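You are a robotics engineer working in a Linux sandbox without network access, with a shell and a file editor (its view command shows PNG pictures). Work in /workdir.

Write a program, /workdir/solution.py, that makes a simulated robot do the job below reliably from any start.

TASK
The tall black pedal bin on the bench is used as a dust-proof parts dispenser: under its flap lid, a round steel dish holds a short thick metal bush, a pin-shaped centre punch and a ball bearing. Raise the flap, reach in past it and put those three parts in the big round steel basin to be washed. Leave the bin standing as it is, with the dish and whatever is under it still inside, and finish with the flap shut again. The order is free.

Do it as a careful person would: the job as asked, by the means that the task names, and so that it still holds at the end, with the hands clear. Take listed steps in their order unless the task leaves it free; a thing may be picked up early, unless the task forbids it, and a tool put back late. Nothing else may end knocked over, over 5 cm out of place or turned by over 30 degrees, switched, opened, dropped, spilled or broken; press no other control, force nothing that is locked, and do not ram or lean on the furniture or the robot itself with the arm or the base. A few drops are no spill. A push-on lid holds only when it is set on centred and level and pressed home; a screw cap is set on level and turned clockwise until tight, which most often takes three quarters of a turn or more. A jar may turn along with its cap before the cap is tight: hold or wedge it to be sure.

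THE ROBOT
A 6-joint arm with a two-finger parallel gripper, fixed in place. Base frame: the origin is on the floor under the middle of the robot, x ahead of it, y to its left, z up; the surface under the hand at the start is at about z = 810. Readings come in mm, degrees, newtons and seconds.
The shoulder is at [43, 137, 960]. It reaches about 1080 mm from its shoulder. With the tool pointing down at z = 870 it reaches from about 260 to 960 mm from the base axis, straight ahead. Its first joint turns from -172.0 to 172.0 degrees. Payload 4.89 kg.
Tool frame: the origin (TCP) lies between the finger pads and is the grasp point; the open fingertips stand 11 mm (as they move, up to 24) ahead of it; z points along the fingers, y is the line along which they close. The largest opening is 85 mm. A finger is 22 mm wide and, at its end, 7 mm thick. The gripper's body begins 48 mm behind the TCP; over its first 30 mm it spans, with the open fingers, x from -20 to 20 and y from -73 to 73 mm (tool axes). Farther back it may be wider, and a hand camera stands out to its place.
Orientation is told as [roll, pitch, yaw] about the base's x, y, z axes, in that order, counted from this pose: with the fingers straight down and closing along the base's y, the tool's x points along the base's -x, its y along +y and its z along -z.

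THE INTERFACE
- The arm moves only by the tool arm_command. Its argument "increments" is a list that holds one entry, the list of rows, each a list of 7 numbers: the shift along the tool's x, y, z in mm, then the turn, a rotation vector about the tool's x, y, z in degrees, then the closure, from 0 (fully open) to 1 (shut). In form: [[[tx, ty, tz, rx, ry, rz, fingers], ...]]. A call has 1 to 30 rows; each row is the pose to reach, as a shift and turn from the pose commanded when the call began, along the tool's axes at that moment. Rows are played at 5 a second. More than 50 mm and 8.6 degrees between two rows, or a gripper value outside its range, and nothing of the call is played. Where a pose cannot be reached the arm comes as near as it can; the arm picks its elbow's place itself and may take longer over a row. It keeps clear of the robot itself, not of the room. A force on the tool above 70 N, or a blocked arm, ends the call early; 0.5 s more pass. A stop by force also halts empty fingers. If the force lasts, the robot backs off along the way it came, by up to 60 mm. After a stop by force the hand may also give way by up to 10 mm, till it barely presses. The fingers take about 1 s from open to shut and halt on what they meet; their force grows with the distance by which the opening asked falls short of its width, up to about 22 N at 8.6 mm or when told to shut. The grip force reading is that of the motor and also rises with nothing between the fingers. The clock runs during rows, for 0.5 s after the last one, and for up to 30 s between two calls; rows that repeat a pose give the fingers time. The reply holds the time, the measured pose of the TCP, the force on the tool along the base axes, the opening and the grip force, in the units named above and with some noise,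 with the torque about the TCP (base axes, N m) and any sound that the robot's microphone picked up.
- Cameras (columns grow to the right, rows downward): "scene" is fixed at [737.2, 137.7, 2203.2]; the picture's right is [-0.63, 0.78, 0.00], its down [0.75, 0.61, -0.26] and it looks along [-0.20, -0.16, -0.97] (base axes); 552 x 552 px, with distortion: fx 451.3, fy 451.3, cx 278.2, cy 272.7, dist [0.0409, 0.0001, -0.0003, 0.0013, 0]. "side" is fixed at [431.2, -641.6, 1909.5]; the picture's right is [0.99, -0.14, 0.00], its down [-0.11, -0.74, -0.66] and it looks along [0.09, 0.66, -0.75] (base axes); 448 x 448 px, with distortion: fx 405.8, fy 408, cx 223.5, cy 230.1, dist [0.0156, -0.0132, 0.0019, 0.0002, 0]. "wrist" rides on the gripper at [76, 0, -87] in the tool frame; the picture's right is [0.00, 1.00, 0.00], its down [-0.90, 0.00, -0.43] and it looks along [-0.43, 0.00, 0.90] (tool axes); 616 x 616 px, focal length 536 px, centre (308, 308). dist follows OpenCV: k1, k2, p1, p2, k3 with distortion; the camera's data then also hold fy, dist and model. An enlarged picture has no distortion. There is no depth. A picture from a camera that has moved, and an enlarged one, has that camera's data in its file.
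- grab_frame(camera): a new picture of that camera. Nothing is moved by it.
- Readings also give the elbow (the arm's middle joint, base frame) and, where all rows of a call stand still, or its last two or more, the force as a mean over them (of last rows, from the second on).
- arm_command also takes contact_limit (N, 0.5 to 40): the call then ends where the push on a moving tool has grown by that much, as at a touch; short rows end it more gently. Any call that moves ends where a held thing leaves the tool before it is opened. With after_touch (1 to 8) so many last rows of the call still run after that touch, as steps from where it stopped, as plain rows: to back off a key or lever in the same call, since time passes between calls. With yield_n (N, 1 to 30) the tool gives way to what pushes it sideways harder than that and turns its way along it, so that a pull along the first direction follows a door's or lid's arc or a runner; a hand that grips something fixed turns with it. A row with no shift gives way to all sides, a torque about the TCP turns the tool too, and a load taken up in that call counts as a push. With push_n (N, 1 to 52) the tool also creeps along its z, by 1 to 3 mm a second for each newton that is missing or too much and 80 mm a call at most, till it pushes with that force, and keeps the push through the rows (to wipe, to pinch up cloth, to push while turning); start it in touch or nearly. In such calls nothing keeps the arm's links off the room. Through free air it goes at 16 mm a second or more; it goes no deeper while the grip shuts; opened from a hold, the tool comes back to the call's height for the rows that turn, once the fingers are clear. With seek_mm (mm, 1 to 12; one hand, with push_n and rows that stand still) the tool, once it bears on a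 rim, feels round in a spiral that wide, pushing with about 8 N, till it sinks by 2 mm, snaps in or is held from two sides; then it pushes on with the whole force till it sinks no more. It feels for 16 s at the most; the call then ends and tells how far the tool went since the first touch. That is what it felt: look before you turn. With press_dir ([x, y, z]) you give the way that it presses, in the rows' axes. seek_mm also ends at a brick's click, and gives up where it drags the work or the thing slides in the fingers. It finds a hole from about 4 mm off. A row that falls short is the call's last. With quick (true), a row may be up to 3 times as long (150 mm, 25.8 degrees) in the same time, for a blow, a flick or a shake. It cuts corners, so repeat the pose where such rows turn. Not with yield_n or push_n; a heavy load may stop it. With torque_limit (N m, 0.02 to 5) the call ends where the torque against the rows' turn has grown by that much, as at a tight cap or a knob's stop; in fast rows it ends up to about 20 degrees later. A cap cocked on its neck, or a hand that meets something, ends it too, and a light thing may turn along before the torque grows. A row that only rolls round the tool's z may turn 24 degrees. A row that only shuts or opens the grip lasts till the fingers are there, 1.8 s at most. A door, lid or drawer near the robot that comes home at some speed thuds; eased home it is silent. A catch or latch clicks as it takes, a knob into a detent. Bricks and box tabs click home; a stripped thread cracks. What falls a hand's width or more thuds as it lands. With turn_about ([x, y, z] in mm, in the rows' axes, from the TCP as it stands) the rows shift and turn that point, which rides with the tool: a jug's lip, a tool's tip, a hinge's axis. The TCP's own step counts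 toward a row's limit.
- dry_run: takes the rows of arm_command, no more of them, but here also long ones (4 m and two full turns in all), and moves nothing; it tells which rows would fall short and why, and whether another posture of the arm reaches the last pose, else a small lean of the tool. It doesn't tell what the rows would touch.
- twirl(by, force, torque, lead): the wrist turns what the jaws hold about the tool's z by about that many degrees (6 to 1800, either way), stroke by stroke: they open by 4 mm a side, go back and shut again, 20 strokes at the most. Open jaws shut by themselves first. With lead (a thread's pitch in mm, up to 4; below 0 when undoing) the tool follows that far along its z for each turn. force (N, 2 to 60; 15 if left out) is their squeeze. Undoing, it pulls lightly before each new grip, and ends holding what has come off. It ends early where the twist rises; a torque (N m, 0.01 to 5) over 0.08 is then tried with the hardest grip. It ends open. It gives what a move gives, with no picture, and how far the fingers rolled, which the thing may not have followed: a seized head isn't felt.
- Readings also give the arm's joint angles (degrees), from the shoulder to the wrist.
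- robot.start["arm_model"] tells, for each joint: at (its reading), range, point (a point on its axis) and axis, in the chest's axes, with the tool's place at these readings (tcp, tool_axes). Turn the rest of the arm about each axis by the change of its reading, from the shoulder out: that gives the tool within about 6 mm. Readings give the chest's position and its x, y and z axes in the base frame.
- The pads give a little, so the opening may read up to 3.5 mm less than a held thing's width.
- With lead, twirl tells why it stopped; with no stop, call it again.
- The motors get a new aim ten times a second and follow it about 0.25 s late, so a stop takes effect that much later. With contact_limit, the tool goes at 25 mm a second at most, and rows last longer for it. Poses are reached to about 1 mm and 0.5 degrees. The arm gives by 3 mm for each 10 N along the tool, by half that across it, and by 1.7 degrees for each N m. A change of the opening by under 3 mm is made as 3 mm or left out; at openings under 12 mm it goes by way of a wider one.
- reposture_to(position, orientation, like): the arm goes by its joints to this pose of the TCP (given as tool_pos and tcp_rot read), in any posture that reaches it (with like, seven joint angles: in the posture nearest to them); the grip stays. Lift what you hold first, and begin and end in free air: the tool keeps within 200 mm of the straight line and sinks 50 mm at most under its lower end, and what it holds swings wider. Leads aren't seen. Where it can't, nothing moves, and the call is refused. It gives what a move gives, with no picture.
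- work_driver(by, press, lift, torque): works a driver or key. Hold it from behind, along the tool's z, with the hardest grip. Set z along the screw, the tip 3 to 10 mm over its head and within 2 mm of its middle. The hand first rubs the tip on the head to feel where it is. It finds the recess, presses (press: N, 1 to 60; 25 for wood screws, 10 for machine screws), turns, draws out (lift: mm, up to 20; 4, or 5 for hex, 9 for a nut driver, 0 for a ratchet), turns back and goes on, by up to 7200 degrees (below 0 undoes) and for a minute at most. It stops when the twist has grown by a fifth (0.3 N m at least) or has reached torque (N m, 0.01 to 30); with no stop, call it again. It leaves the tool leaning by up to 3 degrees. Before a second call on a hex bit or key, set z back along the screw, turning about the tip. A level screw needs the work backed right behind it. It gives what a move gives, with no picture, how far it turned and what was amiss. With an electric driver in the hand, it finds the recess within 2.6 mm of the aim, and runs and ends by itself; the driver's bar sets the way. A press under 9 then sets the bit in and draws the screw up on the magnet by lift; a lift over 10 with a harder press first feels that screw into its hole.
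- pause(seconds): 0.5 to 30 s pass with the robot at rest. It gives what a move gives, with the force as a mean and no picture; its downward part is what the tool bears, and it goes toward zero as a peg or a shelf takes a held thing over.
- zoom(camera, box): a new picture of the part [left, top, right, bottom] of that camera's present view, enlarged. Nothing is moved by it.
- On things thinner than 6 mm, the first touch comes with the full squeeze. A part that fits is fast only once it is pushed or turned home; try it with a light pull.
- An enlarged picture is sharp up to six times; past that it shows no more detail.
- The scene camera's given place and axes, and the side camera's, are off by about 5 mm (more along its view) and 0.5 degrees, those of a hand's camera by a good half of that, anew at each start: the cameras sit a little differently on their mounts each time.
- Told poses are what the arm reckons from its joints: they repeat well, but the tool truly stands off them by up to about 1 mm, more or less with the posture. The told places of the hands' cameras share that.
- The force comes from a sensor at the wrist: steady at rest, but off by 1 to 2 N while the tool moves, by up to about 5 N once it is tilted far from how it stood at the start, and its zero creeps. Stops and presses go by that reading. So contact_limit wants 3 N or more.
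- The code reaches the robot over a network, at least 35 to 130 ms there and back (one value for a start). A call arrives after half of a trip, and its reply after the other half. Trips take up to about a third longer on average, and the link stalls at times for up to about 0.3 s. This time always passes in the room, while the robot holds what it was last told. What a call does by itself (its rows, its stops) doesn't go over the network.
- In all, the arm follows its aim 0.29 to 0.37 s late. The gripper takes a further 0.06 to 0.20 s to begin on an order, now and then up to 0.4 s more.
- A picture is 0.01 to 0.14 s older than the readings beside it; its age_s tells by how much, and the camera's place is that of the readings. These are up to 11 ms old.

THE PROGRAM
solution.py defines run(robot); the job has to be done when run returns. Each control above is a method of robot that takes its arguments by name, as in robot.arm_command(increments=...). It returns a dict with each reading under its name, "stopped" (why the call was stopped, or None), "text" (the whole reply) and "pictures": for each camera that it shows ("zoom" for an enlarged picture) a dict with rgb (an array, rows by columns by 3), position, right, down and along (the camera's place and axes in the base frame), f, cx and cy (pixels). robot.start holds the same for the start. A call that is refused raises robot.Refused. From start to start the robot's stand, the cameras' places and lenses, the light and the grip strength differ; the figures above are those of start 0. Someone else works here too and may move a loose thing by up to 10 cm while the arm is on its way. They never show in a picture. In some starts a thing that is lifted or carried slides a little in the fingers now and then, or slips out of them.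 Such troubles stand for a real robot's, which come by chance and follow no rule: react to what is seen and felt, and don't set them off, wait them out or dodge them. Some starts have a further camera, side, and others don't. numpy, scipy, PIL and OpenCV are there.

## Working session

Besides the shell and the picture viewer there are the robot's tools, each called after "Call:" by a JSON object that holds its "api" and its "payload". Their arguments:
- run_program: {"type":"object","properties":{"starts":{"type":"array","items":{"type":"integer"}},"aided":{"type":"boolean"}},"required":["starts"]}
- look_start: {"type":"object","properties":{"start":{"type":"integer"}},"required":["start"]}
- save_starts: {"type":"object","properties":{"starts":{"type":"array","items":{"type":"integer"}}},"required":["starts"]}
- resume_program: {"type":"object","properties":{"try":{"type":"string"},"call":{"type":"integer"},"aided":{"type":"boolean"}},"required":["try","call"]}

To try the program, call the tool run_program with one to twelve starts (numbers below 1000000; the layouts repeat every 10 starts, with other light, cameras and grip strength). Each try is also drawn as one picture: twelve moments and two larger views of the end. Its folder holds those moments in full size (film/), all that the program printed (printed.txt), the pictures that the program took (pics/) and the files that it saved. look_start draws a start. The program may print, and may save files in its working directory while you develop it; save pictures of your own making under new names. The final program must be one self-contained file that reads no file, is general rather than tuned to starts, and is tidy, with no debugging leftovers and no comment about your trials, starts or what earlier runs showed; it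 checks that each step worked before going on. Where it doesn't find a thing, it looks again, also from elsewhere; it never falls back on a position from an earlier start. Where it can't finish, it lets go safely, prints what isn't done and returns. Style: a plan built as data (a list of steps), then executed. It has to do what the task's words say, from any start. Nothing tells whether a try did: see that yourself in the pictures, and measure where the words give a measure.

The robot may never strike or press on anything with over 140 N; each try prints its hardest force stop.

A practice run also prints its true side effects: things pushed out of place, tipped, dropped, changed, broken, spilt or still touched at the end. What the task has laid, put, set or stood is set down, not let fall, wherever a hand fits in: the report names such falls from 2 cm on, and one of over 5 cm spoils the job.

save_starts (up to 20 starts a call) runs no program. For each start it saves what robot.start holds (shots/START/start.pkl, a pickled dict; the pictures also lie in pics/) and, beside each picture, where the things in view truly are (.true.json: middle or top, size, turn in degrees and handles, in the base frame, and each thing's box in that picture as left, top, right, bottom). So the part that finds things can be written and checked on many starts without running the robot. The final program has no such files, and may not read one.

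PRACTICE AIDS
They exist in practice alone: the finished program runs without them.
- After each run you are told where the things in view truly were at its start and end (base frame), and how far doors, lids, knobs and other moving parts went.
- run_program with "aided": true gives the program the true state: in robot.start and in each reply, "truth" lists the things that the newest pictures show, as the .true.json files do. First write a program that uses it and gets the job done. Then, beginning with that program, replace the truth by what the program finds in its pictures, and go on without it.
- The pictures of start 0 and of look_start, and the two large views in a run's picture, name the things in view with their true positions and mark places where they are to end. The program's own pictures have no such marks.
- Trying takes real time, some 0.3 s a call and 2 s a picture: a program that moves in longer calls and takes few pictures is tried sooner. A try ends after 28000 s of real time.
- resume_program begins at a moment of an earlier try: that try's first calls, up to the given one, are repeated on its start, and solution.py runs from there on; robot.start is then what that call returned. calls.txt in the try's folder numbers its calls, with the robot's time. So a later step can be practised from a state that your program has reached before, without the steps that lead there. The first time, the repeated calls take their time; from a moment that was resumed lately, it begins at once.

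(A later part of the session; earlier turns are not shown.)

View /workdir/tmp_a.png

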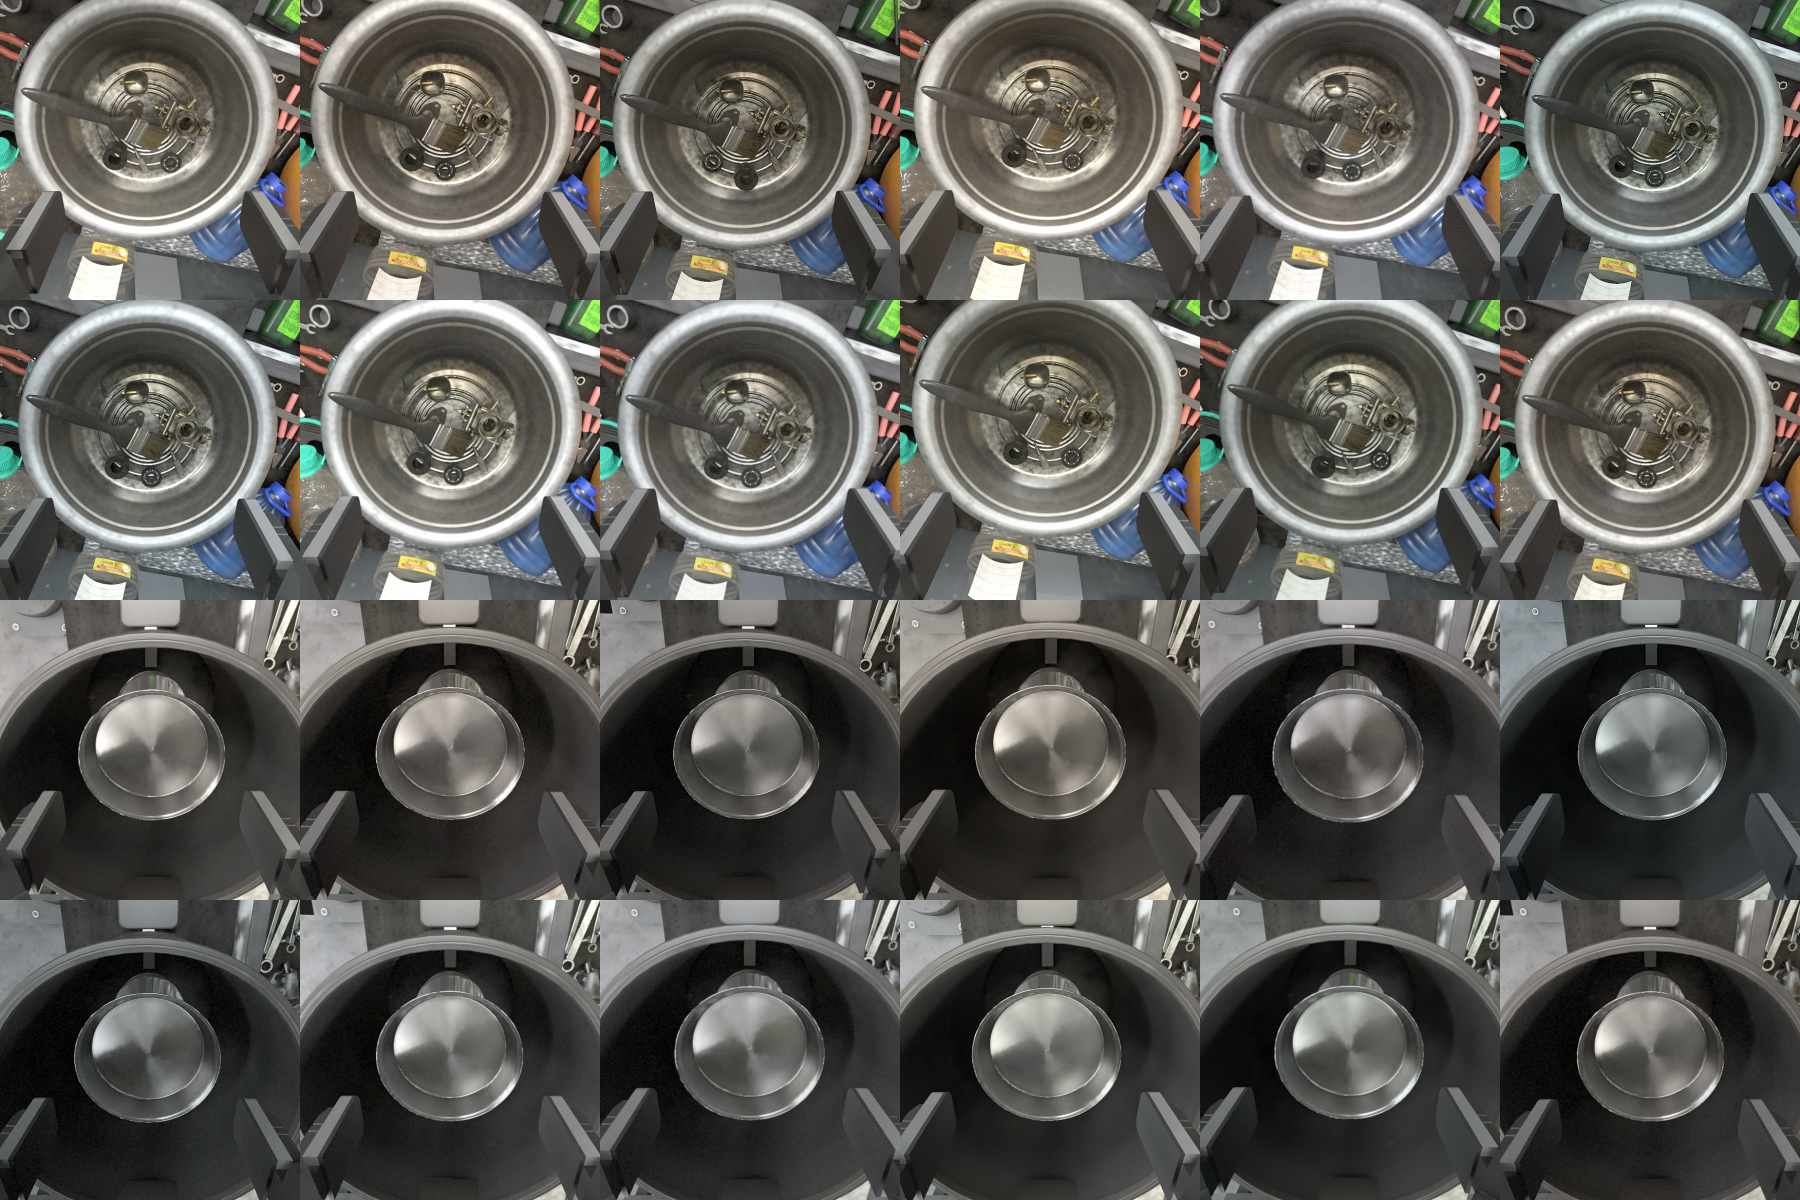

